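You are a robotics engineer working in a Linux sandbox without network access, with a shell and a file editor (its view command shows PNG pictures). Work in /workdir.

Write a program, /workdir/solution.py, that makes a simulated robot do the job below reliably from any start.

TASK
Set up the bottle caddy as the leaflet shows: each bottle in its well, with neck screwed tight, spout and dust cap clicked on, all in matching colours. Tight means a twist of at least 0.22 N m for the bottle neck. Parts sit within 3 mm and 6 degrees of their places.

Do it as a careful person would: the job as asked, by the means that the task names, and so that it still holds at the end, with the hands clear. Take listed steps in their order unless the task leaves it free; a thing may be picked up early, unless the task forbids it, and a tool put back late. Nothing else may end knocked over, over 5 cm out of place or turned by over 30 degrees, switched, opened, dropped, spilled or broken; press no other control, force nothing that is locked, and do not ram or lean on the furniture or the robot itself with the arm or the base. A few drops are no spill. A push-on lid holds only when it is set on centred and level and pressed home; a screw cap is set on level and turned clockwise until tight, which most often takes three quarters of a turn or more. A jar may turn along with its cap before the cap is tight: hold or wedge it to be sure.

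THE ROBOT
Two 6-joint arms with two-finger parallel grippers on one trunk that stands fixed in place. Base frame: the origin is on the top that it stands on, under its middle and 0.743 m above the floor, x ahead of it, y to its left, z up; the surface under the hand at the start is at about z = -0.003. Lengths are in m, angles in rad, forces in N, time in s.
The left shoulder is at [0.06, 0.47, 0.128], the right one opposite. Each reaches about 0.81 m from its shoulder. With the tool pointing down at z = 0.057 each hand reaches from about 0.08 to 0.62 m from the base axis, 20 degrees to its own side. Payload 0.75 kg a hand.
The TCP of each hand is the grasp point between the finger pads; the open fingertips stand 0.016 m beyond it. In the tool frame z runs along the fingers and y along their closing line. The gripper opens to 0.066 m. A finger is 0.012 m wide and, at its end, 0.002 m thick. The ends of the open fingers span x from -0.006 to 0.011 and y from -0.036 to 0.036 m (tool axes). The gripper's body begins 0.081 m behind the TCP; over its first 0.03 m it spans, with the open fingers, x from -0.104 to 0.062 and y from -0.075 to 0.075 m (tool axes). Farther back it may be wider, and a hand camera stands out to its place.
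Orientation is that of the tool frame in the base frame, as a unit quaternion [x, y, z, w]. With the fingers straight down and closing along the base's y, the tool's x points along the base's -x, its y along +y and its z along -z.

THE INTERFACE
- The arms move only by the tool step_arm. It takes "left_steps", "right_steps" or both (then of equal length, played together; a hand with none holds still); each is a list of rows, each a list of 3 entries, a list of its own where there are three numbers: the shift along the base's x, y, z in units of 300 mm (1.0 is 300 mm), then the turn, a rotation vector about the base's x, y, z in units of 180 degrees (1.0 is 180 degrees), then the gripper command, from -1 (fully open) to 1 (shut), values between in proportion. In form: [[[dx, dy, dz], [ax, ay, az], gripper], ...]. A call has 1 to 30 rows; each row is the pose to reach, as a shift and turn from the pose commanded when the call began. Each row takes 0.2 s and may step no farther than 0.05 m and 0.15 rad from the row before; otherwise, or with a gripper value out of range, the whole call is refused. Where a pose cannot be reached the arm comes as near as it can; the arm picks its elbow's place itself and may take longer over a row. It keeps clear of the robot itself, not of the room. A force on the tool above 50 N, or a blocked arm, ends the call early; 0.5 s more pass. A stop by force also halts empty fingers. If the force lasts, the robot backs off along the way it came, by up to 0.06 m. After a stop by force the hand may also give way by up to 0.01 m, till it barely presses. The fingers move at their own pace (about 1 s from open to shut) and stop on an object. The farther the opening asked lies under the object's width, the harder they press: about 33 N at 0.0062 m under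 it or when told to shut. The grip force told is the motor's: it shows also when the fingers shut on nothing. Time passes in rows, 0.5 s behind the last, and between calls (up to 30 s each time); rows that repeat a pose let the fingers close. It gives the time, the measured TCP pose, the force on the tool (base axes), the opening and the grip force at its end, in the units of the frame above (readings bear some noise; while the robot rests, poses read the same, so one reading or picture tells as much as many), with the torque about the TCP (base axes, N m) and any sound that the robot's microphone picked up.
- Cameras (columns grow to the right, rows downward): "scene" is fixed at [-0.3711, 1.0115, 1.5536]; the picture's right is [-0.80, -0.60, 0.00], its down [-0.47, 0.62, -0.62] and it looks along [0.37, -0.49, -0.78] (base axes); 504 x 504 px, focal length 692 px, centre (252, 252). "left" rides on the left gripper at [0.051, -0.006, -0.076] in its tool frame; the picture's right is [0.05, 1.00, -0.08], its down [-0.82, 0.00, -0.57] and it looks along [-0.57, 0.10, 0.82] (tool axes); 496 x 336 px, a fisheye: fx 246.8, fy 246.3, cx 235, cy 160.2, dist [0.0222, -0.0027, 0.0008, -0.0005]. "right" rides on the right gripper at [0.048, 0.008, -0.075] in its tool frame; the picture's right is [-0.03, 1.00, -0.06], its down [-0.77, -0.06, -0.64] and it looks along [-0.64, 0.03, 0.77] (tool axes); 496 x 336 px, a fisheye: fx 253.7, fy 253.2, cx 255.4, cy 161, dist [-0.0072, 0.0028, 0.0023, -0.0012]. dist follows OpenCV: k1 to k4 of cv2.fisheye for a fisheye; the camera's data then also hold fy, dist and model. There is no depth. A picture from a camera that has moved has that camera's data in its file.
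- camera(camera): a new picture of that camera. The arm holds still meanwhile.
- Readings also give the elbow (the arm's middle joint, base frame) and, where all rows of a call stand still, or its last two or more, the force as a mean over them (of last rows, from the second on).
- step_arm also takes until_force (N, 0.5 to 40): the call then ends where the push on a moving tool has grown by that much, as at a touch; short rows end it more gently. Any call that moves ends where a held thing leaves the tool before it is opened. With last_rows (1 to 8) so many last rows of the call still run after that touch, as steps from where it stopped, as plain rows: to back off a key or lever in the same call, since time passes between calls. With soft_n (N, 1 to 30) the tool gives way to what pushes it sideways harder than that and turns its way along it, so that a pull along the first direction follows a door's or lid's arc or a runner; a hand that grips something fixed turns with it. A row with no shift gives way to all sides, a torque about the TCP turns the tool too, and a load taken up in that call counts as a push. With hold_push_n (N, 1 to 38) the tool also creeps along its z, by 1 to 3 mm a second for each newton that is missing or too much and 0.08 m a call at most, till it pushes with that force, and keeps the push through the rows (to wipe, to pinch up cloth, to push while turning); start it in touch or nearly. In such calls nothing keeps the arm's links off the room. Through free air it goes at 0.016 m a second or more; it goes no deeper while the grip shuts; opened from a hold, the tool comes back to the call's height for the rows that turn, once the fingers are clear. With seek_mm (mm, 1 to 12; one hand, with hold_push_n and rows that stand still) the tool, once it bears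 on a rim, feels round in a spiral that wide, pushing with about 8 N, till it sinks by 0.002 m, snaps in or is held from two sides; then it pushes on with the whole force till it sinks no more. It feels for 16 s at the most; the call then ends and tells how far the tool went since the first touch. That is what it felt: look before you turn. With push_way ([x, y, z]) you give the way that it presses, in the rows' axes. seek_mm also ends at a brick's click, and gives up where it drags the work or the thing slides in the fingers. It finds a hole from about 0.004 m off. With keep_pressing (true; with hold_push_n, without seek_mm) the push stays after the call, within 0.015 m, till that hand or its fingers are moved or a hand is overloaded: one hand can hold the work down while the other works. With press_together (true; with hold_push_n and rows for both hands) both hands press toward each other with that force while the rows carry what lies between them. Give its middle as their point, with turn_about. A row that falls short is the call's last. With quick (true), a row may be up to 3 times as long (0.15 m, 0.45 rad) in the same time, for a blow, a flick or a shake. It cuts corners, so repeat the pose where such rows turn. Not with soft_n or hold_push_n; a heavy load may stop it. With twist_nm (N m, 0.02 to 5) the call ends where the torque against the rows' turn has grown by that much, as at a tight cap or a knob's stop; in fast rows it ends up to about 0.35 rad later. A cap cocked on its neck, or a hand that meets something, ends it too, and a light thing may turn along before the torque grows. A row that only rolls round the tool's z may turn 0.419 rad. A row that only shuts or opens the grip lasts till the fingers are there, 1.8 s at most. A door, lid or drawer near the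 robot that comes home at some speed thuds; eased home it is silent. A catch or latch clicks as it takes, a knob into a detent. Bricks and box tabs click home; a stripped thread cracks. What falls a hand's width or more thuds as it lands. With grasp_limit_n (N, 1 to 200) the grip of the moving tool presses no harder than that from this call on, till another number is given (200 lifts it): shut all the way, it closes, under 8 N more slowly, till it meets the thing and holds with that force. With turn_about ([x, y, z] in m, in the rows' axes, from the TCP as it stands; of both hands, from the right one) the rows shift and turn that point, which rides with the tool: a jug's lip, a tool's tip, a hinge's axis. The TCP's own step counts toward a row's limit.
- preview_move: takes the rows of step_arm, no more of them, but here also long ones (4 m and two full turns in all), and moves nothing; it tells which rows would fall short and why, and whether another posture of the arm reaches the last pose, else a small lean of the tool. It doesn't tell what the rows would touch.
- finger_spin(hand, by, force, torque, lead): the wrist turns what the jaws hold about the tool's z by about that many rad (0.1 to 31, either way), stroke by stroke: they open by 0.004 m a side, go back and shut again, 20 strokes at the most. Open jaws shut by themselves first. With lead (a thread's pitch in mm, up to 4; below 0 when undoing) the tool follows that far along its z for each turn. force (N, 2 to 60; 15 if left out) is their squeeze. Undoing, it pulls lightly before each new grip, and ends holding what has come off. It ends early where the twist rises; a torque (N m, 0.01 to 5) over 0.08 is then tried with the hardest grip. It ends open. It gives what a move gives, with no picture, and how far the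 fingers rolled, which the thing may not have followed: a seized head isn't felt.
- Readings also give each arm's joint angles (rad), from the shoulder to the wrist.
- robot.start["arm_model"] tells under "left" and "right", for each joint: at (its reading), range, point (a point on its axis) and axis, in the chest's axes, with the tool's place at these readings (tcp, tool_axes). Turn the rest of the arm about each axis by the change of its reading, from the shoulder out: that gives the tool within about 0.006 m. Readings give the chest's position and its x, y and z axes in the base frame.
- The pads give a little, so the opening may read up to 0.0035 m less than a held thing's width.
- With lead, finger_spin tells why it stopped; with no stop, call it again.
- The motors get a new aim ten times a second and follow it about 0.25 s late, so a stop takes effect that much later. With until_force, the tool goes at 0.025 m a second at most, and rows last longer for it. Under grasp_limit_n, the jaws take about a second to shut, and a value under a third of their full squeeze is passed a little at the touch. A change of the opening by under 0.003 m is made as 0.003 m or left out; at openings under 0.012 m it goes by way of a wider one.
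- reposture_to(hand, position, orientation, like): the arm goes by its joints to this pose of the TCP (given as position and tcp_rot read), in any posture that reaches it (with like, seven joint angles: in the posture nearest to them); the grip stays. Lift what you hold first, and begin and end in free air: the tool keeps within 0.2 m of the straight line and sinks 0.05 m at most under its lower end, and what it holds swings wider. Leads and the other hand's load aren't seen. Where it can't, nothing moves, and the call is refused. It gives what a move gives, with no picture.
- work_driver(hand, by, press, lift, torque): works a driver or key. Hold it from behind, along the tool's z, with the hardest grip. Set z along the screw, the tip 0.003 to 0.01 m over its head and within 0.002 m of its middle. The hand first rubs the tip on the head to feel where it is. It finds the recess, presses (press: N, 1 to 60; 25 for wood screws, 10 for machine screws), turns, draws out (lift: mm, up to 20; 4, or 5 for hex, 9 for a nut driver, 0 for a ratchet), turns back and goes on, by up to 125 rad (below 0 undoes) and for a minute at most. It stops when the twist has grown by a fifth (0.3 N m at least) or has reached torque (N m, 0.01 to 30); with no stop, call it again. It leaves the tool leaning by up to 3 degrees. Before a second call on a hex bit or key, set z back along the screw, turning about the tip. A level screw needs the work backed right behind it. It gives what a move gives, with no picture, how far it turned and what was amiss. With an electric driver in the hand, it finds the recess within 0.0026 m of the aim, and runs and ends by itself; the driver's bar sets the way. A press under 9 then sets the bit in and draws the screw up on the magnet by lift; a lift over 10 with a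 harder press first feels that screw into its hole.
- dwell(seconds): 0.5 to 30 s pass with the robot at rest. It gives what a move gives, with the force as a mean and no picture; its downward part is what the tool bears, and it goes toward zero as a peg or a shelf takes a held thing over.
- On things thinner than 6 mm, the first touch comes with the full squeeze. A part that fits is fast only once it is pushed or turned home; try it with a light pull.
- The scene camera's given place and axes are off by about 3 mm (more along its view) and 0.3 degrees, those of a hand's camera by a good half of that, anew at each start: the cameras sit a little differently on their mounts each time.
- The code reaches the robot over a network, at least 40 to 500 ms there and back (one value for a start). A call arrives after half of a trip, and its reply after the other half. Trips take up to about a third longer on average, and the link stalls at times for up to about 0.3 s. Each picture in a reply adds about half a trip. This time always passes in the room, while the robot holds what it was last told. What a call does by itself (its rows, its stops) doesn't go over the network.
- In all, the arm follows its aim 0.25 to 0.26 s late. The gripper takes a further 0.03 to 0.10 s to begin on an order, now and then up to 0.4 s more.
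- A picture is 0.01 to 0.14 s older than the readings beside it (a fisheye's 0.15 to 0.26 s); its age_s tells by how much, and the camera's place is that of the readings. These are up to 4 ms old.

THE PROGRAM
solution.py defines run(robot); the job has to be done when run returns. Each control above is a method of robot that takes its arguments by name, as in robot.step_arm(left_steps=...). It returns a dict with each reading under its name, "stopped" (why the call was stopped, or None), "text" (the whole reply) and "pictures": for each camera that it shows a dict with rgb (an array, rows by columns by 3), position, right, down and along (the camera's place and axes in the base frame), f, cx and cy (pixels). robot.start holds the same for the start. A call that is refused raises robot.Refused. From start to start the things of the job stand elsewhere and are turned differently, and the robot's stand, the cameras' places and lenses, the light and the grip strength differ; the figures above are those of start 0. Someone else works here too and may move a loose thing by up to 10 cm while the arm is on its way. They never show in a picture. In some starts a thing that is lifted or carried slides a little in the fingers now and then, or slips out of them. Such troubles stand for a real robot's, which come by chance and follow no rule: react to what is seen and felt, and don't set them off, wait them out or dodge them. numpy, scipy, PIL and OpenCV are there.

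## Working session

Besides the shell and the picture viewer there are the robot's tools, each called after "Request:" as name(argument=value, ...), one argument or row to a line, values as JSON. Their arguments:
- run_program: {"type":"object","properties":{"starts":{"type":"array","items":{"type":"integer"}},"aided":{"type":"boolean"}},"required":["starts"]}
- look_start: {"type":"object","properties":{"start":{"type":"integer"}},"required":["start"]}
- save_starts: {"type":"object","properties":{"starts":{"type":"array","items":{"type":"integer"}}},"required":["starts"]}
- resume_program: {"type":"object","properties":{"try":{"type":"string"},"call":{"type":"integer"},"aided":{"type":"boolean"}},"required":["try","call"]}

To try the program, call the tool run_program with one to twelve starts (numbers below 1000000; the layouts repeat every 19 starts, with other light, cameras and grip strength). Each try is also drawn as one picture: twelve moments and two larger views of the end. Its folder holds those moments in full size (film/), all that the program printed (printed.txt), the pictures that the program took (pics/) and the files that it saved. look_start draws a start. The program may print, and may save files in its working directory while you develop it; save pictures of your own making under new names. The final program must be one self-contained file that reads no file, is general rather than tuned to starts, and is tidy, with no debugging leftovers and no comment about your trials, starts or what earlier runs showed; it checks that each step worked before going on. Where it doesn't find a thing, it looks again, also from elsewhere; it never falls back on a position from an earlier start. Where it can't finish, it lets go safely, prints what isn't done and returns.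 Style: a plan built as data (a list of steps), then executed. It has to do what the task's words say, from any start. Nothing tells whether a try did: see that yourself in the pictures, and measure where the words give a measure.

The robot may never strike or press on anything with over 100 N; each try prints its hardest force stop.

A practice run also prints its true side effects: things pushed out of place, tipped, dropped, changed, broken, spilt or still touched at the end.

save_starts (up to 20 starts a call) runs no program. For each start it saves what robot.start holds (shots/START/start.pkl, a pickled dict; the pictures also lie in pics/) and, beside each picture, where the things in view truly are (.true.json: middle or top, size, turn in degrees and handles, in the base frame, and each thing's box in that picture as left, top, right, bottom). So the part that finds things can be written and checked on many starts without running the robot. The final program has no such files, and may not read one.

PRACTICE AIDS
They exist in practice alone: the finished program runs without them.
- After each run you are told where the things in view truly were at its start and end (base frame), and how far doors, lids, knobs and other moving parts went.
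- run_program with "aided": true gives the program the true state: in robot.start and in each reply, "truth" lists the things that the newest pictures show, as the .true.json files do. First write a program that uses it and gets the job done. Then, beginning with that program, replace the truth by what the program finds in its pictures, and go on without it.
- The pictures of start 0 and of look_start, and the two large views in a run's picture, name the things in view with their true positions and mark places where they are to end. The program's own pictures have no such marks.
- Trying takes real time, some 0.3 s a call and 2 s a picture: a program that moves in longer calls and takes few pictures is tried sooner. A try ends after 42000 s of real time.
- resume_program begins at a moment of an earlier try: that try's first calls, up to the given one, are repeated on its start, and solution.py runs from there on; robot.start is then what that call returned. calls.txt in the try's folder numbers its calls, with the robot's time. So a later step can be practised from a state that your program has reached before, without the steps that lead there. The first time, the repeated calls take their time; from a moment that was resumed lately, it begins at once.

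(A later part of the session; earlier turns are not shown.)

```bash
cd /workdir && cat src/55_parts.py src/57_room.py src/60_hands.py
```

```text
# ---------------------------------------------------------------- finding the parts

# How each kind of part can rest on a top: the angle of its axis from the vertical. The first is the usual one.
RESTS = {"bottle": (0, 90), "jigger": (0, 88, 180), "neck": (0, 112, 90, 180), "spout": (90, 107, 71, 0), "cap": (91.5, 0, 180)}
PARTS = [(kind, colour) for kind in RESTS for colour in (["copper"] if kind == "jigger" else COLOURS)]
FOUND, PLAIN, SURE = 0.3, 0.38, 0.58  # the least scores of a thing that is there, that is in plain view, that is no other thing

# How sure a pose is, as fit takes it: of a thing just sighted, of a known one, and between the pads (in tool axes).
FLAT = [10, 10, 2, 0.5, 0.5, 30, 0]
STANDING, LYING, IN_CADDY = [5, 5, 3, 0.12, 0.12, 6, 0], [6, 6, 3, 2, 2, 15, 0], [4, 4, 2, 0.1, 0.1, 2, 0]
IN_HAND, SLID, SWUNG = [1.5, 0.4, 1.5, 0.6, 4, 0.6, 0], [3, 0.4, 3, 0.6, 2, 0.6, 0], [6, 0.4, 6, 0.6, 12, 0.6, 0]
RELEASED, SET_ON = [2, 9, 2, 4, 2, 2, 0], [4, 4, 5, 2, 2, 3, 0]


def nearest(views, point, others, count):
    """The views that show the point from nearest by."""
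    return sorted((v for v in views if v.sees(point[None], others)[0]), key=lambda v: length(v.eye - point))[:count]


def resting(part, tilt, yaw, spot):
    """The part as it rests on a top, with its middle above the spot."""
    part = part.at(turn(Z, yaw) @ turn(Y, tilt * DEG))
    low = np.append(part.centre[:2], part.bottom)
    return part.at(shift(spot - low) @ part.pose)


def coloured_middle(part):
    heights = part.shape.pieces[part.shape.coloured][..., 2]
    return Z * (heights.min() + heights.max()) / 2


def flipped(part):
    """The part end for end, with its coloured pieces where they were."""
    return part.at(part.pose @ shift(2 * coloured_middle(part) * part.size) @ turn(Y, np.pi))


def patches(view, colour):
    """The ray to the middle and the solid angle of each patch of a colour in the picture."""
    if colour not in view.patches:
        like = likeness(cv2.GaussianBlur(view.rgb, (0, 0), 0.8) * view.arm.balance, colour) * view.clear_mask()
        found = []
        for level in (0.42, 0.56, 0.7):
            mask = cv2.morphologyEx((like > level).astype(np.uint8), cv2.MORPH_OPEN, np.ones((3, 3)))
            _, _, stats, middles = cv2.connectedComponentsWithStats(cv2.morphologyEx(mask, cv2.MORPH_CLOSE, np.ones((7, 7))))
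            found.append(np.column_stack([middles, stats[:, 4] / view.focal.prod()])[1:])
        view.patches[colour] = np.vstack(found)
    return view.rays(view.patches[colour][:, :2]), view.patches[colour][:, 2]


def sightings(part, views, others, count):
    """Level shifts that take the resting part to where most pictures show a patch of its colour and size."""
    sections = part.shape.pieces[part.shape.coloured].reshape(-1, 6)
    radii, heights = breadth(sections, COMPASS[::6]).max(1) * part.size, sections[:, 2]
    middle, area = part.world(Z * np.average(heights, weights=radii)), 2 * radii.mean() * np.ptp(heights) * part.size
    spots, sources = [], []
    for k, view in enumerate(views):
        rays, angles = patches(view, part.colour)
        distance = (middle[2] - view.eye[2]) / rays[:, 2].clip(None, -0.01)
        points, share = view.eye + rays * distance[:, None], angles * distance ** 2 / area
        good = (distance < 0.6) & (share > 0.15) & (share < 2.6) & view.sees(points, others, 0)
        spots += list((points + unit(rays * [1, 1, 0]) * 0.02 * (part.kind == "bottle"))[good])
        sources += [k] * good.sum()
    spots, sources, found = np.reshape(spots, (-1, 3)), np.array(sources), []
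    while len(spots) and len(found) < count:
        near = np.exp(-(length(spots[:, None] - spots) / (0.4 * part.reach + 3 * MM)) ** 2)
        near = near[sum(near[sources == k].max(0) for k in set(sources)).argmax()]
        found.append(np.average(spots, 0, near) - middle)
        spots, sources = spots[near < 0.05], sources[near < 0.05]
    return found


def colour_share(part, views, others):
    """How much of the part's coloured surface shows its colour."""
    shares = [0.0]
    for edges in (outline(part, view, others) for view in views):
        inside = (edges.pixels - 3 * edges.normals)[edges.coloured]
        shares += list(likeness(edges.view.colours(inside), part.colour) > 0.25) if len(inside) else []
    return np.mean(shares)


def open_end(cap, views, others):
    """Above 0 where the cap's foot is its open end: that end is the wider one, and it is not evenly shaded."""
    scores = [fit(guess, views, others, LYING, (3, 2, 1))[1] for guess in (cap, flipped(cap))]
    disc, vote = np.kron([[1.5], [3.1], [4.6]], COMPASS[::2]) * MM, 2 * (scores[0] - scores[1])
    for view, (height, sign) in itertools.product(views, [(0, 1), (cap.shape.height, -1)]):
        end = cap.world(Z * height)
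        if sign * unit(end - view.eye) @ cap.axis > 0.4 and length(end - view.eye) < 0.17 and view.sees(end[None], others)[0]:
            dark, light = np.percentile(view.colours(view.project(cap.world(Z * height + disc))).max(1), [12, 88])
            vote += sign * (0.72 - dark / (light + 1e-6)) / len(views)
    note("    open end", cap, round(vote, 2))
    return vote


def wrong_way_round(part, views, others, margin=0.0):
    """Whether a part that looks much alike end for end is taken for its reverse. A lying bottle shows its white mouth."""
    if part.kind == "bottle" and abs(part.axis[2]) < 0.7:
        ends = np.array([guess.world(0.95 * Z * part.shape.height) for guess in (part, flipped(part))])
        return sum(likeness(view.colours(view.project(ends)), "white") @ [1, -1] for view in views if view.sees(ends, others).all()) < 0
    return part.kind == "cap" and open_end(part, views, others) < -margin


def find_held(part, view, others, match):
    """The part between the pads, and its score. If that falls short of the last match, it may have slid down or even swung."""
    held, axes, pivot = part.at(part.pose), view.tool[:3, :3], view.tool @ shift(np.array([3, 0, 10]) * MM)
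    if part.kind == "cap":
        held.shape = squashed(part.shape, np.clip(1 - view.width / (CARRYING["cap"].width * MM * part.size), 0, 0.4))

    def search(guesses, spread):
        rough = [fit(held.at(guess), [view], others, spread, (6, 3, 1), axes) for guess in guesses]
        fine = [fit(guess, [view], others, spread, (3, 2, 1, 0.6), axes) for guess in leading(rough, 4)]
        return best_of((thing, share * (thing.shape.distance(thing.local(pivot[None, :3, 3]))[0] < 4 * MM)) for thing, share in fine)

    found, score = fit(held, [view], others, IN_HAND, (4, 2, 1, 0.6), axes)
    if score < max(0.85 * match, SURE):
        slid = search(shift(np.outer([0.08, 0.16, 0.24, 0.32, 0.4], -Z * part.reach)) @ part.pose, SLID)
        note("    slid?", score, slid[1], match)
        found, score = slid if slid[1] > max(score + 0.15, 0.8 * match) else (found, score)
    if score < 0.55 * match:
        swings = pivot @ turn(Y, np.arange(-4, 5) * 6 * MM / part.reach) @ inverse(pivot)
        slides = shift(np.mgrid[-2:3, :1, -1:4].reshape(3, -1).T @ axes.T * (2 * MM + 0.1 * part.reach))
        swung = search(np.concatenate([slides, *shift(np.outer([-0.2, 0, 0.2], Z * part.reach))[:, None] @ swings]) @ part.pose, SWUNG)
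        note("    swung?", score, swung[1], match)
        found, score = swung if swung[1] > max(score + 0.2, 0.7 * match) else (found, score)
    return found, score
# ---------------------------------------------------------------- the room

CELL = 3 * MM
GRID = np.dstack(np.meshgrid(np.arange(-0.2, 0.85, CELL), np.arange(-0.75, 0.75, CELL), -5 * MM)).astype(np.float32)


def fixture(kind, pieces, place=np.eye(4), colour="beech"):
    return Thing(kind, colour, place, shape=Shape(pieces, step=15))


POLE = fixture("pole", lathe((-10, 57), (50, 57), (100, 32), (110, 20), (900, 20)))
ARM_BASE = block(160, 110, 0, 6, x=-48) + block(60, 55, 0, 80, x=-110) + lathe((0, 106), (24, 106), (24, 86), (100, 86), (175, 72))
ARM_GUARD = [[section(-10, 78, 26, 19), section(73, 87, 26, 19)]]  # the robot keeps its hands out of this round a base

# Ever wider searches for a part: the score it needs, at how many places, and in how many ways of resting.
Search = namedtuple("Search", "least count rests")
SEARCHES = [Search(SURE, 3, 1), Search(0.45, 9, 1), Search(FOUND, 6, None)]
PLATE = 15 * MM  # about how much higher a part lies on a rack or the caddy


def top_view(views):
    """The table's top, as the median of the pictures at each point of GRID."""
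    points, layers = GRID.reshape(-1, 3), []
    for view in views:
        pixels = view.project(points).astype(np.float32).reshape(GRID.shape[:2] + (2,))
        seen = (cv2.remap(view.clear_mask(), pixels, None, cv2.INTER_NEAREST) > 0) & (length(GRID - view.eye) < 0.6)
        layers.append(np.where(seen[..., None], view.colours(pixels).clip(0, 254), 255).astype(np.uint8))
    layers = np.sort(layers, axis=0)
    middle = np.take_along_axis(layers, (layers < 255).sum(0)[None] // 2, 0)[0]
    return np.where(middle < 255, middle, 0).astype(np.float32)


def find_oblong(picture, allowed, sizes, angles):
    """Pose and half sides of the rectangle whose four sides show best in the allowed part of the top view."""
    smooth = np.log(cv2.GaussianBlur(picture, (0, 0), 0.8) + 20)
    down, across = np.gradient(smooth, axis=(0, 1))
    best = (-1,)
    for angle in angles:
        axes = turn(Z, angle)[:2, :2].T
        contrast = [np.tanh(length(across * way[0] + down * way[1]) / 0.14) * allowed for way in axes]
        for half in sizes:
            score, span = allowed * 1.0, int(length(half) / CELL) + 2
            for k, side in itertools.product((0, 1), (-1, 1)):
                ends = (side * half[k] * axes[k] + np.outer([-0.9, 0.9], half[1 - k] * axes[1 - k])) / CELL + span
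                line = cv2.line(np.zeros((2 * span + 1,) * 2, np.float32), *ends.round().astype(int).tolist(), 1)
                score *= cv2.filter2D(contrast[k].astype(np.float32), -1, line / line.sum()).clip(0.02) ** (k + 1)
            if score.max() > best[0]:
                best = score.max(), shift(GRID.reshape(-1, 3)[score.argmax()]) @ turn(Z, angle), half
    return best[1:]


def paper_edge(place, views, sideways):
    """At which of these places along its foot the upright white sheet ends."""
    spots = carry(place, (np.outer(sideways, Y)[:, None] + np.outer(np.arange(10, 110, 5), Z * MM)).reshape(-1, 3))
    seen = np.array([view.sees(spots) & (length(view.eye - spots) < 0.5) for view in views])
    white = np.array([likeness(view.colours(view.project(spots)), "white") for view in views])
    share = np.divide(*[np.reshape(tally, (len(views), len(sideways), -1)).sum((0, 2)) for tally in (white * seen, seen + 1e-9)])
    return sideways[2 + np.argmax(share[:-4] - np.maximum.accumulate(share[::-1])[::-1][4:])]


def find_leaflet(points, views):
    """The leaflet is the leaning plane that holds most of the points seen."""
    points = points[(points[:, 2] > 0.01) & (length(points - [0.55, 0, 0.12]) < 0.45)]
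    trios = np.random.default_rng(0).choice(points, (300, 3))
    normals = unit(np.cross(trios[:, 1] - trios[:, 0], trios[:, 2] - trios[:, 0]))
    on = (np.abs(normals @ points.T - dot(normals, trios[:, 0])[:, None]) < 2 * MM) & (np.abs(normals[:, :1]) > 0.5)
    points = points[on[on.sum(1).argmax()]]
    normal = np.linalg.eigh(np.cov(points.T))[1][:, 0]
    across = unit(np.cross(Z, normal * np.sign(normal[0])))
    place = frame(np.cross(normal * np.sign(normal[0]), across), across, points.mean(0))
    low, high = np.percentile(carry(inverse(place), points[points[:, 2] > CLUTTER.height]), [0.5, 99.5], axis=0)
    foot = -(place[2, 3] + 5 * MM) / place[2, 2]
    right, left = [paper_edge(place @ shift(Z * foot), views, y + way * np.arange(-5, 45) * MM) for y, way in ((low[1], -1), (high[1], 1))]
    sheet = block(1, (left - right) / 2 / MM + 2, 0, (high[2] - foot) / MM + 18)
    note("leaflet", (low[1] - right) / MM, (left - high[1]) / MM, (left - right) / MM)
    return fixture("leaflet", sheet, place @ shift([MM, (left + right) / 2, foot]), "white")


def balance_white(arm, leaflet, views):
    spots = np.random.default_rng(0).uniform(-0.9, 0.9, (300, 3)) * [0, leaflet.shape.radius, leaflet.height / 2]
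    spots = leaflet.world(spots + Z * leaflet.height / 2)
    paper = np.vstack([v.colours(v.project(spots))[v.sees(spots)] for v in views if v.arm is arm and leaflet.local(v.eye)[0] < -0.1])
    arm.balance = arm.balance / np.median(paper / (paper.mean(1, keepdims=True) + 1e-6), axis=0).astype(np.float32)


class Room:
    """The furniture and the parts, as the pictures show them."""

    def __init__(self, arms, views):
        self.leaflet = find_leaflet(calibrate(arms, views), views)
        for arm in arms:
            balance_white(arm, self.leaflet, views)
        picture = top_view(views)
        self.caddy = self.find_caddy(picture, views, 14)
        self.find_furniture(picture, arms)
        self.parts = {key: Thing(*key, shift(0.3 * X), self.caddy.size) for key in PARTS}
        self.lost, self.fitted = list(self.parts.values()), []  # fitted are the parts on their seats
        self.racks, self.setbacks, self.blanks = [], Counter(), []  # blanks are where a part was looked for in vain
        self.find_lost(views, SEARCHES[:1])
        self.find_level()
        self.racks = [self.find_rack(kind, side, picture, views) for kind, side in (("peg rack", 1), ("socket rack", -1))]
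        self.lost += [part for part in self.loose() if self.over_plate(part.world(coloured_middle(part)))]
        self.find_lost(views, SEARCHES)
        self.wells = self.read_labels(views)
        note(setattr(self, "picture", picture.clip(0, 255).astype("u1")), self.table.axis, self.wells)

    def find_caddy(self, picture, views, askew):
        middle = (np.abs(GRID[..., :2] - [0.29, 0]) < [0.16, 0.34]).all(-1)
        plate = breadth(SHAPES["caddy"].pieces[0, 0], np.array([X, Y]))
        place, half = find_oblong(picture, middle, np.outer(np.arange(0.9, 1.11, 0.025), plate), (np.arange(-askew, askew + 1, 2) - 90) * DEG)
        caddy, score = fit(Thing("caddy", "walnut", place, half[0] / plate[0]), views, [self.leaflet],
                           [9, 9, 6, 0.1, 0.1, 3, 3], (8, 5, 3, 2, 1))
        note("caddy", caddy.pose[:3, 3], gap(caddy.pose, turn(Z, -np.pi / 2))[1] / DEG, caddy.size, score)
        if score < FOUND:
            raise Setback("the caddy is not in the pictures")
        return caddy

    def find_furniture(self, picture, arms):
        yaw = np.arctan2(self.caddy.pose[1, 1], self.caddy.pose[0, 1])
        place = find_oblong(picture, picture.any(2), [np.array([0.4, 0.6])], yaw + np.arange(-4, 4.1, 0.5) * DEG)[0]
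        place[2, 3] = self.caddy.pose[2, 3]
        self.table = fixture("table", block(400, 600, -100, 0), place)
        stand = block(75, self.leaflet.shape.radius / MM, 0, 3, x=75)
        self.fixtures = [self.leaflet, fixture("stand", stand, frame(Z, self.leaflet.pose[:3, 1], self.leaflet.pose[:3, 3])),
< truncated lines 249-267 >
...e) + Z * lift) @ turn(Z, yaws * DEG) @ shift(move - middle * [1, 1, 0] - Z * base.bottom)
                rough = [fit(part.at(place @ base.pose), close[:4], others, spread, (3 + part.reach / MM / 6, 5, 3)) for place in places]
                guess, score = best_of(fit(guess, close, others, spread, (5, 4, 3, 1)) for guess in leading(rough, 3))
                score *= colour_share(guess, close, others) * self.credit(guess.centre, others)
                note("      ", part, lift, guess.centre, len(close), score)
                found, best = best_of([(found, best), (guess, score)])
        if found and wrong_way_round(found, nearest(views, found.centre, others, 7), others):
            found = flipped(found)
        return found, best

    def credit(self, point, others):
        """0 where no part can be, and under 1 where a close look has found nothing before."""
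        on_top = self.table.shape.distance(self.table.local(self.on_table(point))[None])[0] < 0.015
        free = clearance(point[None], np.zeros(1), others) > 0
        return on_top * free * 0.75 ** sum(length(point - blank) < 0.02 for blank in self.blanks)

    def find_lost(self, views, searches):
        for search in searches:
            for part in list(self.lost):
                found, score = self.find_part(part, views, search)
                note("found", part, score, found and found.centre, found and found.axis)
                if score > search.least:
                    part.pose = found.pose
                    self.lost.remove(part)

    def confirm(self, guess, views, others):
        """A part as the views show it near this guess, and the score of that."""
        close = nearest(views, guess.centre, hiders(guess, others), 5)
        found, score = fit(guess, close, others, [8, 8, 8, 6, 6, 15, 0], (10, 5, 2, 1))
        return found, score * colour_share(found, close, others)

    def relocate(self, part, views):
        """Finds the part where it was, on its seat or anywhere on the table, or else counts it as lost."""
        others = self.others(part)
        tries = [self.confirm(guess, views, others) for guess in (part, part.at(self.seat(part)))]
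        if best_of(tries)[1] < SURE:
            tries.append(self.find_part(part, views, SEARCHES[-1]._replace(count=3)))
        found, score = best_of(tries)
        note("relocate", part, [round(float(s), 2) for _, s in tries], part.centre, found.centre, found.axis, [snap(found, v, others) for v in views[:3]])
        self.lost = [other for other in self.lost if other is not part]
        if score > FOUND:
            part.pose = found.pose
        else:
            self.lost.append(part)
            self.blanks.append(part.centre)

    def move_caddy(self, place):
        for thing in [*self.fitted, self.caddy]:
            thing.pose = place @ inverse(self.caddy.pose) @ thing.pose

    def follow_caddy(self, views):
        """Keeps track of the caddy, which creeps as it is worked on and may have been pushed."""
        others, spread = self.others(self.caddy), [4, 4, 0, 0, 0, 2, 0]
        found, score = fit(self.caddy, views, others, spread, (9, 5, 2, 1))
        if score < 0.45:
            pushes = np.array(list(itertools.product([-0.012, 0, 0.012], [-0.024, -0.012, 0, 0.012, 0.024], [0], [0], [0], [-0.09, 0, 0.09])))
            rough = [fit(self.caddy.at(place), views, others, spread, (9, 5)) for place in nudged(self.caddy.pose, pushes)]
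            pushed = best_of(fit(guess, views, others, spread, (5, 3, 2, 1)) for guess in leading(rough, 4))
            note("    pushed?", score, pushed[1])
            found, score = pushed if pushed[1] > max(score + 0.12, PLAIN) else (found, score)
        note("    caddy", round(score, 2), ((found.centre - self.caddy.centre) / MM).round(1), gap(found.pose, turn(Z, -np.pi / 2))[1][2] / DEG)
        if score > FOUND:
            self.move_caddy(found.pose)

    def renew(self, views):
        """Finds the caddy and the loose parts anew."""
        guesses = [self.caddy]
        with suppress(Setback):
            guesses.append(self.caddy.at(self.find_caddy(top_view(views), views, 44).pose))
        self.move_caddy(best_of(fit(guess, views, self.others(self.caddy), FLAT) for guess in guesses)[0].pose)
        self.lost += [part for part in self.loose() if self.confirm(part, views, self.others(part))[1] < FOUND]
        self.find_lost(views, SEARCHES)

    def missing(self, view):
        """The loose parts that this view should show plainly, and doesn't."""
        near = [part for part in self.loose() if part is not view.load and length(part.centre - view.eye) < 0.25 + 4 * part.reach]
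        return [part for part in near if view.sees(part.spheres()[:, :3], self.others(part)).all()
                and colour_share(part, [view], self.others(part)) < 0.4 and self.confirm(part, [view], self.others(part))[1] < 0.12]

    def find_level(self):
        """The table's top is where the caddy and the standing parts have their feet."""
        feet = np.array([t.pose[:3, 3] for t in [self.caddy, *self.parts.values()] if t.axis[2] > 0.9])
        plane = solve(lambda x: feet[:, :2] @ x[:2, None] + x[2] - feet[:, 2:], Z * feet[0], [0.01] * 3, [9 * MM, 2 * MM], MM)
        middle = self.table.centre[:2]
        self.table.pose = frame(np.append(-plane[:2], 1), self.table.pose[:3, 1], np.append(middle, middle @ plane[:2] + plane[2]))

    def find_rack(self, kind, side, picture, views):
        allowed = clearance(GRID[:, :, None] + Z * 9 * MM, np.zeros(1), self.others()) > 7 * MM
        allowed &= (GRID[..., 1] * side > 0) & (np.abs(self.table.local(GRID)[..., :2]) < [0.39, 0.59]).all(-1)
        plate = breadth(SHAPES[kind].pieces[0, 0], np.array([X, Y])) * self.caddy.size
        places = [find_oblong(picture, allowed, [plate], angles)[0] for angles in np.arange(0, 180, 3).reshape(6, -1) * DEG]
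        for _ in range(4):
            racks = [Thing(kind, "beech", pose(p[:3, :3], self.on_table(p[:3, 3])), self.caddy.size) for p in places]
            rack, score = best_of(fit(rack, nearest(views, rack.centre, [], 7), self.others(), FLAT, (9, 5, 2)) for rack in racks)
            note(kind, score, rack.centre)
            places = nudged(rack.pose, np.vstack([np.zeros(6), np.kron([[1], [-1]], np.diag([0.012, 0.01, 0, 0, 0, 0.1])[[0, 1, 5]])]))
        return rack

    def read_labels(self, views):
        """Where along the caddy each colour's well is, by the labels on their fronts."""
        front = np.array([[x, -34.6, z] for x in np.arange(-24, 25, 3) for z in (21, 25, 29, 33)])
        match = np.zeros((4, 4))
        for view, k in itertools.product(views, range(4)):
            spots = self.caddy.world((front + X * WELLS[k]) * MM)
            seen = view.sees(spots, self.others(self.caddy)) & (unit(spots - view.eye) @ self.caddy.pose[:3, 1] > 0.2)
            match[k] += [likeness(view.colours(view.project(spots)), colour) @ seen for colour in COLOURS]
        note(match.round())
        return {COLOURS[c]: WELLS[k] for k, c in zip(*linear_sum_assignment(-match))}

    def over_plate(self, point):
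        return any(thing.lies_under(point) for thing in [self.caddy, *self.racks])

    def on_table(self, points):
        return self.table.world(self.table.local(points) * [1, 1, 0])

    def seat(self, part):
        """The pose in which the part is to end."""
        place = [self.wells.get(part.colour, RING), BEHIND_LABEL, WELL_FLOOR + SEATS[part.kind].height]
        return self.caddy.pose @ shift(np.multiply(place, MM * self.caddy.size))

    def base(self, part):
        """What the part goes onto, as one thing, and all else that may hide it."""
        if part.kind not in BASES:
            return self.caddy.at(self.caddy.pose), self.others(self.caddy)
        below = [other for other in self.fitted if other.colour == part.colour and other is not part]
        place = self.seat(self.parts["bottle", part.colour])
        return Thing("bottle", part.colour, place, part.size, BASES[part.kind]), self.others(*below)

    def demand(self, part, score):
        """The score to ask of a part; it sinks with each setback, as some parts show poorly in any picture."""
        return FOUND / 2 + (score - FOUND / 2) / (1 + self.setbacks[part])

    def count_fitted(self, part, on_seat):
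        self.fitted = [other for other in self.fitted if other is not part] + [part] * on_seat

    def loose(self):
        return [part for part in self.parts.values() if part not in self.fitted + self.lost]

    def obstacles(self, part):
        return [self.table, *self.guards, *self.others(part)]

    def others(self, *left_out):
        """All that is known to stand on the table or round it, but for these things."""
        return [t for t in [self.caddy, *self.fixtures, *self.racks, *self.parts.values()] if t not in [*left_out, *self.lost]]
# ---------------------------------------------------------------- moving and looking

# Hand poses for the left arm, mirrored for the right one: x, y, z, yaw and pitch in degrees.
HOME = (0.36, 0.40, 0.28, 0, 0)
SURVEY = [(0.43, 0.27, 0.31, 70, 40), (0.38, 0.26, 0.31, 85, 20), (0.33, 0.38, 0.28, 110, -20), (0.12, 0.07, 0.29, 0, 10),
          (0.15, 0.11, 0.30, 0, -20), (0.18, 0.08, 0.24, 10, -20), (0.48, 0.15, 0.25, 0, -20), (0.14, 0.19, 0.28, -150, 40),
          (0.23, 0.15, 0.32, -150, 40), (0.48, 0.08, 0.28, -170, 40), (0.48, 0.18, 0.27, -140, 40),
          (0.48, 0.32, 0.29, -180, 40), (0.45, 0.46, 0.31, -90, 30), (0.43, 0.10, 0.24, -70, -30), (0.39, 0.36, 0.26, -40, -10)]

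# The space in which a loose part may stand, and what the arms keep out of till they have seen the room.
CLUTTER = fixture("clutter", block(900, 900, -100, 120))
UNSEEN = [CLUTTER, fixture("wall", block(900, 100, 0, 900, y=-650)), fixture("counter", block(900, 200, 0, 225, y=760)),
          fixture("leaflet", block(10, 330, 0, 340), shift([0.43, 0.03, 0]) @ turn(Y, 30 * DEG)), POLE]


def stance(arm, x, y, z, yaw, pitch):
    return shift([x, y * arm.sign, z]) @ turn(Z, yaw * arm.sign * DEG) @ turn(Y, np.pi + pitch * DEG)


class Hands:
    """Both arms, and the model of the room that they move in. One arm works while the other waits at HOME."""

    def __init__(self, robot):
        self.link = Link(robot)
        self.arms = [Arm(self.link, "left"), Arm(self.link, "right")]
        self.room, self.busy = None, self.arms[1]
        for arm in self.arms:
            arm.start_anew()

    def space(self, arm, *more):
        """A function that tells how much room the arm and its load have at any joint angles."""
        things = [*self.room.obstacles(arm.load), *more] if self.room else UNSEEN
        loads = [arm.load.at(arm.hold).spheres() + [0, 0, 0, 0.03 * arm.has_slipped]] if arm.load else []
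        return lambda q: clearance(*arm.bulk(q, max(arm.width, arm.opening), *loads), things)

    def aloft(self, arm, q):
        """Joint angles near these at which the arm is above all loose parts."""
        lifts, swings = np.meshgrid(np.arange(0, 0.26, 0.02), np.arange(0, 0.8, 0.05))
        tries = arm.joints_for(arm.within_reach(shift(lifts[..., None] * Z) @ arm.tool(q))) - swings[..., None] * np.eye(6)[1]
        cost = lifts + 0.6 * swings + 9 * (0.02 - self.space(arm, CLUTTER)(tries)).clip(0) + 9 * (arm.leeway(tries) < 0)
        return tries.reshape(-1, 6)[cost.argmin()]

    def travel(self, arm, tool):
        """Takes the arm up, and over the loose parts to above a pose."""
        goal = arm.joints_for(arm.within_reach(tool))
        if self.busy is not arm:
            self.travel(self.busy, stance(self.busy, *HOME))
            self.busy = arm
        start = self.aloft(arm, arm.meant)
        arm.glide([*arm.route(arm.meant, start, self.space(arm)),
                   *arm.route(start, self.aloft(arm, goal), self.space(arm, CLUTTER))])

    def reach(self, arm, tool):
        arm.glide(arm.route(arm.meant, arm.joints_for(arm.within_reach(tool)), self.space(arm)))

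    def look(self, arm):
        view = View(arm, self.link("camera", camera=arm.side)["pictures"][arm.side])
        if arm.load:
            arm.load.pose = view.tool @ arm.hold
        return view

    def survey(self):
        """Looks over the whole table, and makes or renews the model of it."""
        views = []
        for arm, place in itertools.product(self.arms, SURVEY + [HOME]):
            arm.opening = arm.opening if arm.load else FULL_OPENING
            self.travel(arm, stance(arm, *place))
            views.append(self.look(arm))
        note(setattr(self, "overview", views))
        if self.room:
            self.room.renew(views)
        else:
            self.room = Room(self.arms, views)

    def look_round(self, point, others):
        """Views of a point from up to three sides."""
        sides = turn(Z, np.arange(0, 360, 20) * DEG)[:, None] @ turn(Y, np.array([160, 180, 200, 225]) * DEG)
        tools, options, views = shift(point) @ sides.reshape(-1, 4, 4) @ shift([0.035, 0, -0.18]), [], []
        for arm in (arm for arm in self.arms if not arm.load):
            arm.opening, q = FULL_OPENING, arm.joints_for(tools)
            for tool in tools[(arm.leeway(q) > 0.03) & (self.space(arm, CLUTTER)(q) > 0.02)]:
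                eye = carry(tool, arm.mount[:3, 3])
                hidden = any(thing.entry(eye, unit(point - eye)[None]).min() < length(point - eye) - 0.02 for thing in others)
                options.append((arm, tool, eye, hidden))

        def worth(arm, _, eye, hidden):
            return min([0.14] + [length(eye - view.eye) for view in views]) - 0.03 * (arm is not self.busy) - hidden

        for _ in range(min(3, len(options))):
            arm, tool, *_ = max(options, key=lambda option: worth(*option))
            self.travel(arm, tool)
            views.append(self.look(arm))
        return views

    def locate(self, part):
        """Looks for the part round where it was last known to be. Returns the views."""
        over_caddy = self.room.caddy.lies_under(part.centre)
        point = np.append(part.centre[:2], min(part.centre[2], self.room.seat(part)[2, 3] if over_caddy else 0.03))
        views = self.look_round(point, self.room.others(part))
        self.room.relocate(part, views)
        return views

    def come_over(self, arm, tool):
        """Takes the arm to above a pose, and makes sure from there that nothing has been moved."""
        self.travel(arm, tool)
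        view = self.look(arm)
        if clearance(self.room.on_table(tool[None, :3, 3]), np.zeros(1), [self.room.caddy]) < 0.02:
            self.room.follow_caddy([view])
        for part in self.room.missing(view):
            before = part.centre
            self.locate(part)
            if part in self.room.lost or length(part.centre - before) > 8 * MM:
                raise (Setback if part in self.room.lost else Surprise)(f"the {part} has been moved")
            self.travel(arm, tool)
```

```bash
cd /workdir && sed -n 8,36p src/20_arm.py; echo ......; sed -n 108,135p src/57_room.py
```

```text
JOINT_DROOP = np.array([0.0, 2.6, 2.1, 17.0, 13.0, 0.0]) * 1e-3  # rad for each N m of the arm's own weight
JOINT_LOW = np.array([-2.6, -1.7, 0.38, -2.95, 0.2, -2.98])
JOINT_HIGH = np.array([2.6, 1.19, 3.0, 2.95, 2.16, 2.98])

# The arm's bulk as spheres (x, y, z, radius), in the frames of its links; a finger's from its inner face.
UPPER_BULK = np.array([[0, 0, 170, 35], [0, 0, 230, 35], [10, 0, 290, 45], [60, 0, 300, 52]]) * MM
FORE_BULK = np.array([[0, 0, z, 40] for z in (60, 110, 160, 210, 255)]) * MM
HAND_BULK = np.array([[x, y, -93, 18] for x in (-10, 10) for y in (-60, -30, 0, 30, 60)] + [
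    [-14, 0, -115, 36], [-92, 0, -115, 34], [-58, 0, -125, 28], [52, 0, -86, 23], [35, 0, -112, 22],
    [0, 0, -150, 38], [0, 0, -195, 42]]) * MM
FINGER_BULK = np.array([[x, 1 + 0.23 * up, 16 - up, 1.2 + 0.21 * up] for up in (1.5, 5, 10, 17, 27, 40, 57, 76)
                        for x in (-1 - 0.22 * up, 8 + 0.13 * up)] + [[x, 37, -63, 15] for x in (-10, 14)]) * MM


def hand_bulk(opening):
    finger = FINGER_BULK + [0, opening / 2, 0, 0]
    return np.vstack([HAND_BULK, finger, finger * [1, -1, 1, 1]])


class Link:
    """The connection to the robot, with its newest readings."""

    def __init__(self, robot):
        self.robot, self.reading = robot, robot.start
        self.workpiece, self.clicked = None, set()  # the part that is worked on, and those that were heard to snap home

    def __call__(self, control, **arguments):
        try:
            reply = getattr(self.robot, control)(**arguments)
......
        middle = (np.abs(GRID[..., :2] - [0.29, 0]) < [0.16, 0.34]).all(-1)
        plate = breadth(SHAPES["caddy"].pieces[0, 0], np.array([X, Y]))
        place, half = find_oblong(picture, middle, np.outer(np.arange(0.9, 1.11, 0.025), plate), (np.arange(-askew, askew + 1, 2) - 90) * DEG)
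        caddy, score = fit(Thing("caddy", "walnut", place, half[0] / plate[0]), views, [self.leaflet],
                           [9, 9, 6, 0.1, 0.1, 3, 3], (8, 5, 3, 2, 1))
        note("caddy", caddy.pose[:3, 3], gap(caddy.pose, turn(Z, -np.pi / 2))[1] / DEG, caddy.size, score)
        if score < FOUND:
            raise Setback("the caddy is not in the pictures")
        return caddy

    def find_furniture(self, picture, arms):
        yaw = np.arctan2(self.caddy.pose[1, 1], self.caddy.pose[0, 1])
        place = find_oblong(picture, picture.any(2), [np.array([0.4, 0.6])], yaw + np.arange(-4, 4.1, 0.5) * DEG)[0]
        place[2, 3] = self.caddy.pose[2, 3]
        self.table = fixture("table", block(400, 600, -100, 0), place)
        stand = block(75, self.leaflet.shape.radius / MM, 0, 3, x=75)
        self.fixtures = [self.leaflet, fixture("stand", stand, frame(Z, self.leaflet.pose[:3, 1], self.leaflet.pose[:3, 3])),
                         fixture("wall", block(900, 100, 0, 900, y=-695), place), POLE,
                         fixture("counter", block(900, 100, 0, 225, y=705) + block(200, 100, 0, 380, x=-300, y=790), place),
                         fixture("shelf", block(100, 900, 0, 250, x=530), place)]
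        self.fixtures += [fixture("base", ARM_BASE, shift(arm.shoulder * [1, 1, 0])) for arm in arms]
        self.guards = [fixture("guard", ARM_GUARD, shift(arm.shoulder * [1, 1, 0])) for arm in arms]

    def find_part(self, part, views, search):
        """The best match for the part, and its score."""
        found, best, others = None, 0.0, self.others(part)
        for tilt, lift in itertools.product(RESTS[part.kind][:search.rests], (PLATE, 0)):
            base = resting(part, tilt, 0, self.on_table(0.3 * X) + Z * lift)
```

```bash
cd /workdir && cat src/65_grips.py src/70_handling.py
```

```text
# ---------------------------------------------------------------- choosing grips

# How the fingers meet a part: the height on its axis, where that point lies along the tool's x and z, the part's width
# there and the opening (all mm); the squeeze in N; and how unsuited some leans of the tool are at the part's seat.
# A lean is the angle between tool and part in degrees, above 0 where the camera is on the side of the part's top.
Grip = namedtuple("Grip", "height x z width opening squeeze leans")
ANY_LEAN, STEEP = {-90: 14, -45: 4, 0: 0, 45: 0.5, 60: 2, 90: 11}, {-45: 30, -15: 2, 0: 0, 15: 2, 30: 7, 60: 30}
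CARRYING = {"bottle": Grip(70, 3, 6, 47.7, 64, 200, {-90: 25, -45: 12, -30: 1.7, 0: 0, 8: 1, 20: 5.5, 35: 6, 50: 4, 90: 9}),
            "neck": Grip(9, 2, 10, 47.3, 66, 15, {-90: 20, -45: 3, -5: 0, 5: 1, 20: 30, 50: 30, 65: 12, 90: 20}),
            "spout": Grip(17.5, 3, 8, 23.6, 37, 15, ANY_LEAN),
            "cap": Grip(20, 3, 11.5, 15.3, 29, 2.2, {-90: 16, -45: 6, 0: 2, 15: 1.5, 25: 4, 37: 3, 45: 0, 53: 0, 68: 3, 90: 12}),
            "jigger": Grip(84, 3, 6, 41, 56, 15, {-90: 20, -45: 4, -10: 0, 5: 1, 30: 6, 90: 20})}
FASTENING = {"neck": Grip(11, 1, 10, 47.3, 66, 27, {-30: 30, 0: 0, 30: 30}),
             "spout": Grip(30, 3, 13, 9.8, 20, 10, STEEP),  # round the tube, with the fingertips over the collar
             "cap": Grip(39, 3, 16, 0, 13, 10, STEEP)}  # shut, just over its top
LEANS = np.arange(-135, 136, 7.5)
Choice = namedtuple("Choice", "cost arm place tool opening")  # tool is given in the frame of the part at its place
RELAY_COST, TOO_AWKWARD = 5.0, 40.0


def endwise(hold):
    """Whether the fingers meet the part at its two ends."""
    return abs(hold[1, 2]) > 0.7


def levelled(part):
    """A round part's pose, turned about its axis so that its y axis is level."""
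    if part.kind == "bottle" or abs(part.axis[2]) > 0.98:
        return part.pose
    return frame(part.axis, np.cross(Z, part.axis), part.pose[:3, 3])


def awkwardness(arm, tools, opening, things, rise):
    """How near the arm comes to its limits and to things at each tool pose, behind it and above it."""
    cost = np.full(tools.shape[:-2], np.inf)
    able = (tools[..., 2, 2] < 0.05) & (np.abs(tools[..., 2, 1]) < 0.3)
    able[able] = arm.leeway(arm.joints_for(tools[able])) > 0
    tools = tools[able]
    ways = np.stack([tools, tools @ shift(-Z * rise / 2), tools @ shift(-Z * rise),
                     shift(Z * rise / 2) @ tools, shift(Z * rise) @ tools], 1)
    q = arm.joints_for(arm.within_reach(ways))
    short = length((arm.within_reach(ways) - ways)[..., :3, 3]) @ [1 / MM, 0.1 / MM, 0.03 / MM, 0.1 / MM, 0.03 / MM]
    gaps = np.vstack([clearances(*arm.bulk(some, opening), things).min(1) for some in np.array_split(q, 1 + len(q) // 300)])
    gaps += [5 * MM * (thing.kind in ("table", "stand")) for thing in things]
    cost[able] = (np.exp((0.08 - arm.leeway(q).min(1)).clip(None, 1) / 0.06) + np.exp((5 * MM - gaps) / (3.5 * MM)).sum(-1)
                  + short ** 2 + 6 * np.ptp(q, axis=1).max(-1) ** 2 + (tools[:, 2, 1] / 0.08) ** 2 + 0.1 * q[:, 0, 3] ** 2
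                  + 6 * (0.75 - q[:, 0, 2]).clip(0))
    for shunned in arm.shunned:
        cost[able] += 7 * np.exp(-np.square((tools - shunned) * [2, 2, 2, 10]).sum((1, 2)))
    return cost


class Approach:
    """The ways for a hand to meet a part."""

    def __init__(self, room, arms, part, grip):
        self.room, self.arms, self.part, self.grip = room, arms, part, grip
        self.things = room.obstacles(part)
        self.spins = turn(Z, np.arange(0, 360, 90 if part.kind == "bottle" else 15) * DEG)
        self.holds = shift(np.array([grip.x, 0, grip.z]) * MM) @ turn(Y, np.pi - LEANS * DEG) @ shift(-Z * grip.height * MM * part.size)

    def opening(self, hold):
        return min(FULL_OPENING, self.part.height + 14 * MM) if endwise(hold) else self.grip.opening * MM

    def costs(self, arm, places, holds, rise=0.06):
        """The cost of each place of the part, hold (its pose in the tool frame) and turn about its axis."""
        tools = np.asarray(places)[:, None, None] @ self.spins @ inverse(holds)[:, None]
        return awkwardness(arm, tools, self.opening(holds[0]), self.things, rise)

    def fitting(self, arm, holds, rise=None):
        leans = np.arctan2(holds[:, 0, 2], -holds[:, 2, 2]) / DEG
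        unsuited = np.interp(leans, *zip(*self.grip.leans.items()))
        return self.costs(arm, [self.room.seat(self.part)], holds, rise or (SEATS[self.part.kind].depth + 15) * MM) + unsuited[:, None]

    def best(self, arm, places, holds, costs):
        place, hold, spin = np.unravel_index(costs.argmin(), costs.shape)
        return Choice(costs.min(), arm, places[place], self.spins[spin] @ inverse(holds[hold]), self.opening(holds[hold]))

    def cheapest(self, choices):
        choice = min(choices, key=lambda choice: choice.cost)
        note("    choice", self.part, [round(float(c.cost), 1) for c in choices], choice.arm.side, round(np.arctan2(choice.tool[2, 0], -choice.tool[2, 2]) / DEG))
        if choice.cost > TOO_AWKWARD * (1 + self.room.setbacks[self.part] / 2):
            raise Setback(f"there is no room to handle the {self.part}")
        return choice

    def pressing(self):
        seat = [self.room.seat(self.part)]
        return self.cheapest([self.best(arm, seat, self.holds, self.fitting(arm, self.holds, 0.035)) for arm in self.arms])

    def turning(self):
        """Where a hand is to begin its clockwise strokes, and through what angle they can go."""
        seat, found = [self.room.seat(self.part)], []
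        for arm in self.arms:
            costs = self.fitting(arm, self.holds, 0.005)
            roll = arm.joints_for(seat[0] @ self.spins @ inverse(self.holds)[:, None])[..., 5]
            worst = np.maximum(costs, self.fitting(arm, self.holds, 0.05))
            for steps in range(1, 16):
                worst = np.maximum(worst, np.where(np.roll(roll, steps, -1) > roll, np.roll(costs, steps, -1), np.inf))
                found.append((self.best(arm, seat, self.holds, worst + 50 / steps), steps * 15 * DEG))
        choice, arc = min(found, key=lambda pair: pair[0].cost)
        return self.cheapest([choice]), arc


class Transfer(Approach):
    """The ways to get a part to its seat: in one grip, or setting it down on the table and taking it anew."""

    def __init__(self, room, arms, part):
        super().__init__(room, arms, part, CARRYING[part.kind])

    @cached_property
    def spots(self):
        """The most open spots on the table."""
        spots, grid = [], self.room.on_table(np.mgrid[0.05:0.55:0.02, -0.5:0.5:0.02, 0:1].reshape(3, -1).T)
        free = clearance(grid[:, None] + np.outer([0.01, 0.1], Z), np.zeros(2), self.things[1:], 0.09) - self.part.reach / 2
        for _ in range(14):
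            spots.append(grid[(free - 0.06 * np.abs(grid[:, 1])).argmax()])
            free[length(grid - spots[-1]) < 0.08] = -1
        return spots

    def places(self, tilt):
        yaws = range(0, 360, 30) if tilt else range(0, 90, 30 if self.part.kind == "bottle" else 90)
        return [resting(self.part, tilt, yaw * DEG, spot).pose for spot in self.spots for yaw in yaws]

    @cached_property
    def relays(self):
        """Places where the part can rest, with the cost of going on from each."""
        rests = [tilt for tilt in RESTS[self.part.kind] if tilt < 180]
        present = min(rests, key=lambda tilt: abs(np.cos(tilt * DEG) - self.part.axis[2]))
        places = [place for tilt in sorted({rests[0], present}) for place in self.places(tilt)]
        handling = np.array([self.costs(arm, places, self.holds).min(-1) for arm in self.arms])
        onward = (handling + [self.fitting(arm, self.holds).min(-1) for arm in self.arms]).min((0, 2))
        again = (handling + (handling + onward[:, None]).min(1, keepdims=True)).min((0, 2)) + RELAY_COST
        return places, np.minimum(onward, again) + RELAY_COST

    def relaying(self, arm, holds):
        return self.costs(arm, self.relays[0], holds) + self.relays[1][:, None, None]

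    def takings(self, way, holds):
        """Each arm's best hold to take the part in, if it is then to go on in this way."""
        here = [levelled(self.part)]
        return [self.best(arm, here, holds, self.costs(arm, here, holds) + way(arm, holds).min((0, 2))[:, None]) for arm in self.arms]

    def taking(self):
        choices = self.takings(self.fitting, self.holds)
        if min(choice.cost for choice in choices) > 1.6 * RELAY_COST:
            choices += self.takings(self.relaying, self.holds)
        if min(choice.cost for choice in choices) > 3 * RELAY_COST and self.part.height < FULL_OPENING - 6 * MM:
            ends = shift((np.outer([0, 3.5, 7], X) + Z * self.grip.z) * MM) @ turn(X, [[np.pi / 2], [-np.pi / 2]])
            choices += self.takings(self.relaying, ends.reshape(-1, 4, 4) @ shift(-Z * self.part.height / 2))
        return self.cheapest(choices)

    def setting_down(self, arm, *choices):
        """Where the arm is to set the part down: where it rests well or, failing that, as it hangs in the hand."""
        hold, places = arm.hold[None], self.places(np.arccos(-arm.hold[2, 2].clip(-1, 1)) / DEG)
        choices += (self.best(arm, self.relays[0], hold, self.relaying(arm, hold)),
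                    self.best(arm, self.relays[0], hold, self.costs(arm, self.relays[0], hold) + 0.6 * TOO_AWKWARD),
                    self.best(arm, places, hold, self.costs(arm, places, hold) / 10 + 0.9 * TOO_AWKWARD))
        return self.cheapest(choices)

    def leaving(self, arm):
        """Where the arm is to put the part as it now holds it."""
        choice = self.best(arm, [self.room.seat(self.part)], arm.hold[None], self.fitting(arm, arm.hold[None]))
        return choice if choice.cost < 1.6 * RELAY_COST else self.setting_down(arm, choice)
# ---------------------------------------------------------------- taking and leaving parts

def same_turn(thing, found):
    """The pose found, but a round thing keeps its turn about its axis."""
    return found.pose if thing.kind in ("bottle", "caddy") else frame(found.axis, thing.pose[:3, 1], found.pose[:3, 3])


def check_lean(choice):
    """Makes sure that the part has not swung in the fingers since the choice was made."""
    if choice.arm.hold[:3, 2] @ choice.tool[2, :3] < np.cos(15 * DEG):
        raise Setback(f"the {choice.arm.load} has swung in the fingers")


class Handling(Hands):
    """Takes, carries and sets down parts."""

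    def refit(self, thing, views, others, spread, reaches=(4, 2, 1), least=FOUND / 2):
        """The thing's pose as these views show it."""
        found, score = fit(thing, views, others, spread, reaches)
        note("    refit", thing, len(views), round(score, 2), ((found.centre - thing.centre) / MM).round(1), (gap(found.pose, thing.pose)[1] / DEG).round(1), snap(found, views[-1], others))
        if score < least:
            raise Setback(f"the {thing} is not where it should be")
        return same_turn(thing, found)

    def close_in(self, part, choice):
        """Brings the open fingers round the part, correcting the way by pictures."""
        arm, views = choice.arm, []
        arm.opening = FULL_OPENING
        self.come_over(arm, part.pose @ choice.tool @ shift(-Z * 0.06))
        arm.opening = choice.opening
        self.reach(arm, part.pose @ choice.tool @ shift(-Z * 0.06))
        others, spread = self.room.others(part), STANDING if abs(part.axis[2]) > 0.998 else LYING
        loose = part not in self.room.fitted
        least = self.room.demand(part, PLAIN if loose else FOUND / 2)
        for back, reaches in ((0.022, (9, 5, 2, 1)), (0.0, (4, 2, 1))):
            views.append(self.look(arm))
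            part.pose = self.refit(part, views, others, spread, reaches, FOUND / 2 if back else least)
            if loose and not back and wrong_way_round(part, views, others, 0.05):
                part.pose = flipped(part).pose
                raise Surprise(f"the {part} lies the other way round")
            arm.settle(shift(Z * 4 * MM) @ part.pose @ choice.tool @ shift(-Z * back))
        part.pose = self.refit(part, [views[-1], self.look(arm)], others, spread)
        if length(gap(part.pose @ choice.tool, arm.pose)[0][:2]) > 2 * MM:
            arm.settle(shift(Z * 4 * MM) @ part.pose @ choice.tool)
        arm.lower(part.pose @ choice.tool)
        if length(gap(part.pose @ choice.tool, arm.pose)[0] * [1, 1, 0.9]) > 6 * MM:
            raise Setback(f"the fingers did not get round the {part}")

    def take(self, part, choice):
        arm, part.pose = choice.arm, choice.place
        tips = carry(part.pose @ choice.tool, hand_bulk(choice.opening)[:, :3])
        lift = max(0, 3.8 * MM - tips[:, 2].min() + part.bottom)
        choice = choice._replace(tool=shift(lift * part.pose[2, :3]) @ choice.tool)
        self.close_in(part, choice)
        grip, hold = CARRYING[part.kind], inverse(choice.tool)
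        widest = (part.height if endwise(hold) else grip.width * MM * part.size) + 3.5 * MM
        arm.grip(0.0, grasp_limit_n=grip.squeeze)
        if arm.width > widest:  # the fingertips may drag on the table
            arm.line(shift(Z * 1.5 * MM) @ arm.tool(arm.meant), 0.15, free=False)
            arm.grip(0.0, grasp_limit_n=grip.squeeze)
        note("    took", part, arm.width / MM, widest / MM - 3.5, arm.read("grasp_force"), lift / MM, arm.read("force"))
        if not 0.45 * grip.width * MM < arm.width < widest:
            self.let_go(arm, choice.opening, part)
            raise Setback(f"the fingers did not close rightly on the {part}")
        move, spin = gap(inverse(arm.pose) @ part.pose @ choice.tool, np.eye(4))
        arm.hold = shift(move * [1, 0, 1]) @ turn(Y, spin[1]) @ hold  # the pads centre the part and turn it their way
        arm.load, arm.match, arm.span = part, SURE, arm.width
        arm.line(shift(Z * 0.05) @ arm.tool(arm.meant))
        self.check_hold(arm)

    def check_hold(self, arm, *others, least=0.0):
        """Measures how the part sits in the hand. Returns the view."""
        part, view = arm.load, self.look(arm)
        if not arm.holds_on:
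            raise Setback(f"the {part} is not in the hand")
        found, score = find_held(part, view, others, arm.match)
        note("    hold", part, round(score, 2), ((found.centre - part.centre) @ view.tool[:3, :3] / MM).round(1), (gap(found.pose, part.pose)[1] @ view.tool[:3, :3] / DEG).round(1), snap(found, view, others))
        if score < least:
            raise Setback(f"the {part} cannot be made out in the hand")
        if score > FOUND / 2:
            part.pose, arm.match = same_turn(part, found), max(score, 0.9 * arm.match)
        view.hold = arm.hold = inverse(view.tool) @ part.pose
        return view

    def let_go(self, arm, opening, part=None):
        """Opens the fingers and draws them back; first sideways, off the part, as long as that goes along with one of them."""
        if arm.load:
            arm.load.pose, arm.load = arm.pose @ arm.hold, None
        arm.grip(opening)
        tool, others = arm.tool(arm.meant), self.room.others(part)
        for _ in range(3 if part else 0):
            part, score = fit(part, [self.look(arm)], others, RELEASED, (10, 5, 2, 1), tool[:3, :3])
            aside = carry(inverse(arm.pose), part.centre)[1]
            note("    released", score, aside / MM, arm.read("force"))
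            if score < FOUND or abs(aside) < 4.2 * MM or arm.support > BRUSH:
                break
            tool = shift(Z * MM) @ tool @ shift(Y * np.clip(0.75 * aside, -5 * MM, 5 * MM))
            arm.line(tool, 0.2, free=False)
        arm.line(tool @ shift(-Z * 0.04))

    def put_down(self, choice):
        arm, part = choice.arm, choice.arm.load
        place = choice.place @ choice.tool @ arm.hold
        self.come_over(arm, shift(Z * 0.03) @ place @ inverse(arm.hold))
        self.reach(arm, shift(Z * 0.03) @ place @ inverse(arm.hold))
        self.check_hold(arm)
        check_lean(choice)
        arm.line(shift(Z * 0.007) @ place @ inverse(arm.hold))
        arm.lower(shift(-Z * 0.003) @ place @ inverse(arm.hold))
        self.let_go(arm, choice.opening, part)
        part.pose = self.refit(part, [self.look(arm)], self.room.others(part), LYING, (6, 3, 1))

    def fetch(self, part):
        """Gets the part into a hand that can take it to its seat. Returns how."""
        for _ in range(4):
            transfer = Transfer(self.room, self.arms, part)
            if self.busy.load is not part:
                self.take(part, transfer.taking())
            choice = transfer.setting_down(self.busy) if self.busy.has_slipped else transfer.leaving(self.busy)
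            if np.allclose(choice.place, self.room.seat(part)):
                return choice
            self.put_down(choice)
        raise Setback(f"no hand got the {part} in a fitting grip")

    def enter(self, choice, place, aside):
        """Lines the held part up over what takes it, and lowers it. Returns whether it is seen to go in."""
        arm, part = choice.arm, choice.arm.load
        base, others = self.room.base(part)
        offset, depth, loose = inverse(base.pose) @ place, SEATS[part.kind].depth * MM * part.size, SEATS[part.kind].loose * MM
        for height, reaches in ((0.016, (9, 5, 2, 1)), (0.008, (4, 2, 1)), (0.004, (3, 1.5, 1))):
            view = self.check_hold(arm, base, least=(height < 0.005) * self.room.demand(part, 0.25))
            base.pose = self.refit(base, [view], others, IN_CADDY, reaches)
            check_lean(choice)
            seat = shift(aside) @ base.pose @ offset
            arm.settle(shift(Z * (depth + height)) @ seat @ inverse(arm.hold), arm.hold[:3, 3])
        hold = arm.hold
        self.link.clicked.discard(part)
        for height in np.linspace(depth, loose - 3 * MM, 2 + int(depth / 0.014))[1:]:
            arm.lower(shift(Z * height) @ seat @ inverse(hold), depth - height - 1.5 * MM)
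            if self.link.snapped:
                break
            self.check_hold(arm, base)
            miss, rest = gap(part.pose, seat)[0], max(height, loose)
            note("    in", height / MM, (miss / MM).round(1), np.arccos(part.axis[2].clip(-1, 1)) / DEG, truly(self, part))
            sunk = height - 5 * MM < miss[2] < rest + min(0.62 * (depth - rest), 9 * MM)
            if not sunk or length(miss[:2]) > SEATS[part.kind].play * MM:
                arm.line(shift(Z * (depth + 0.025)) @ seat @ inverse(hold))
                return False
        return True
```

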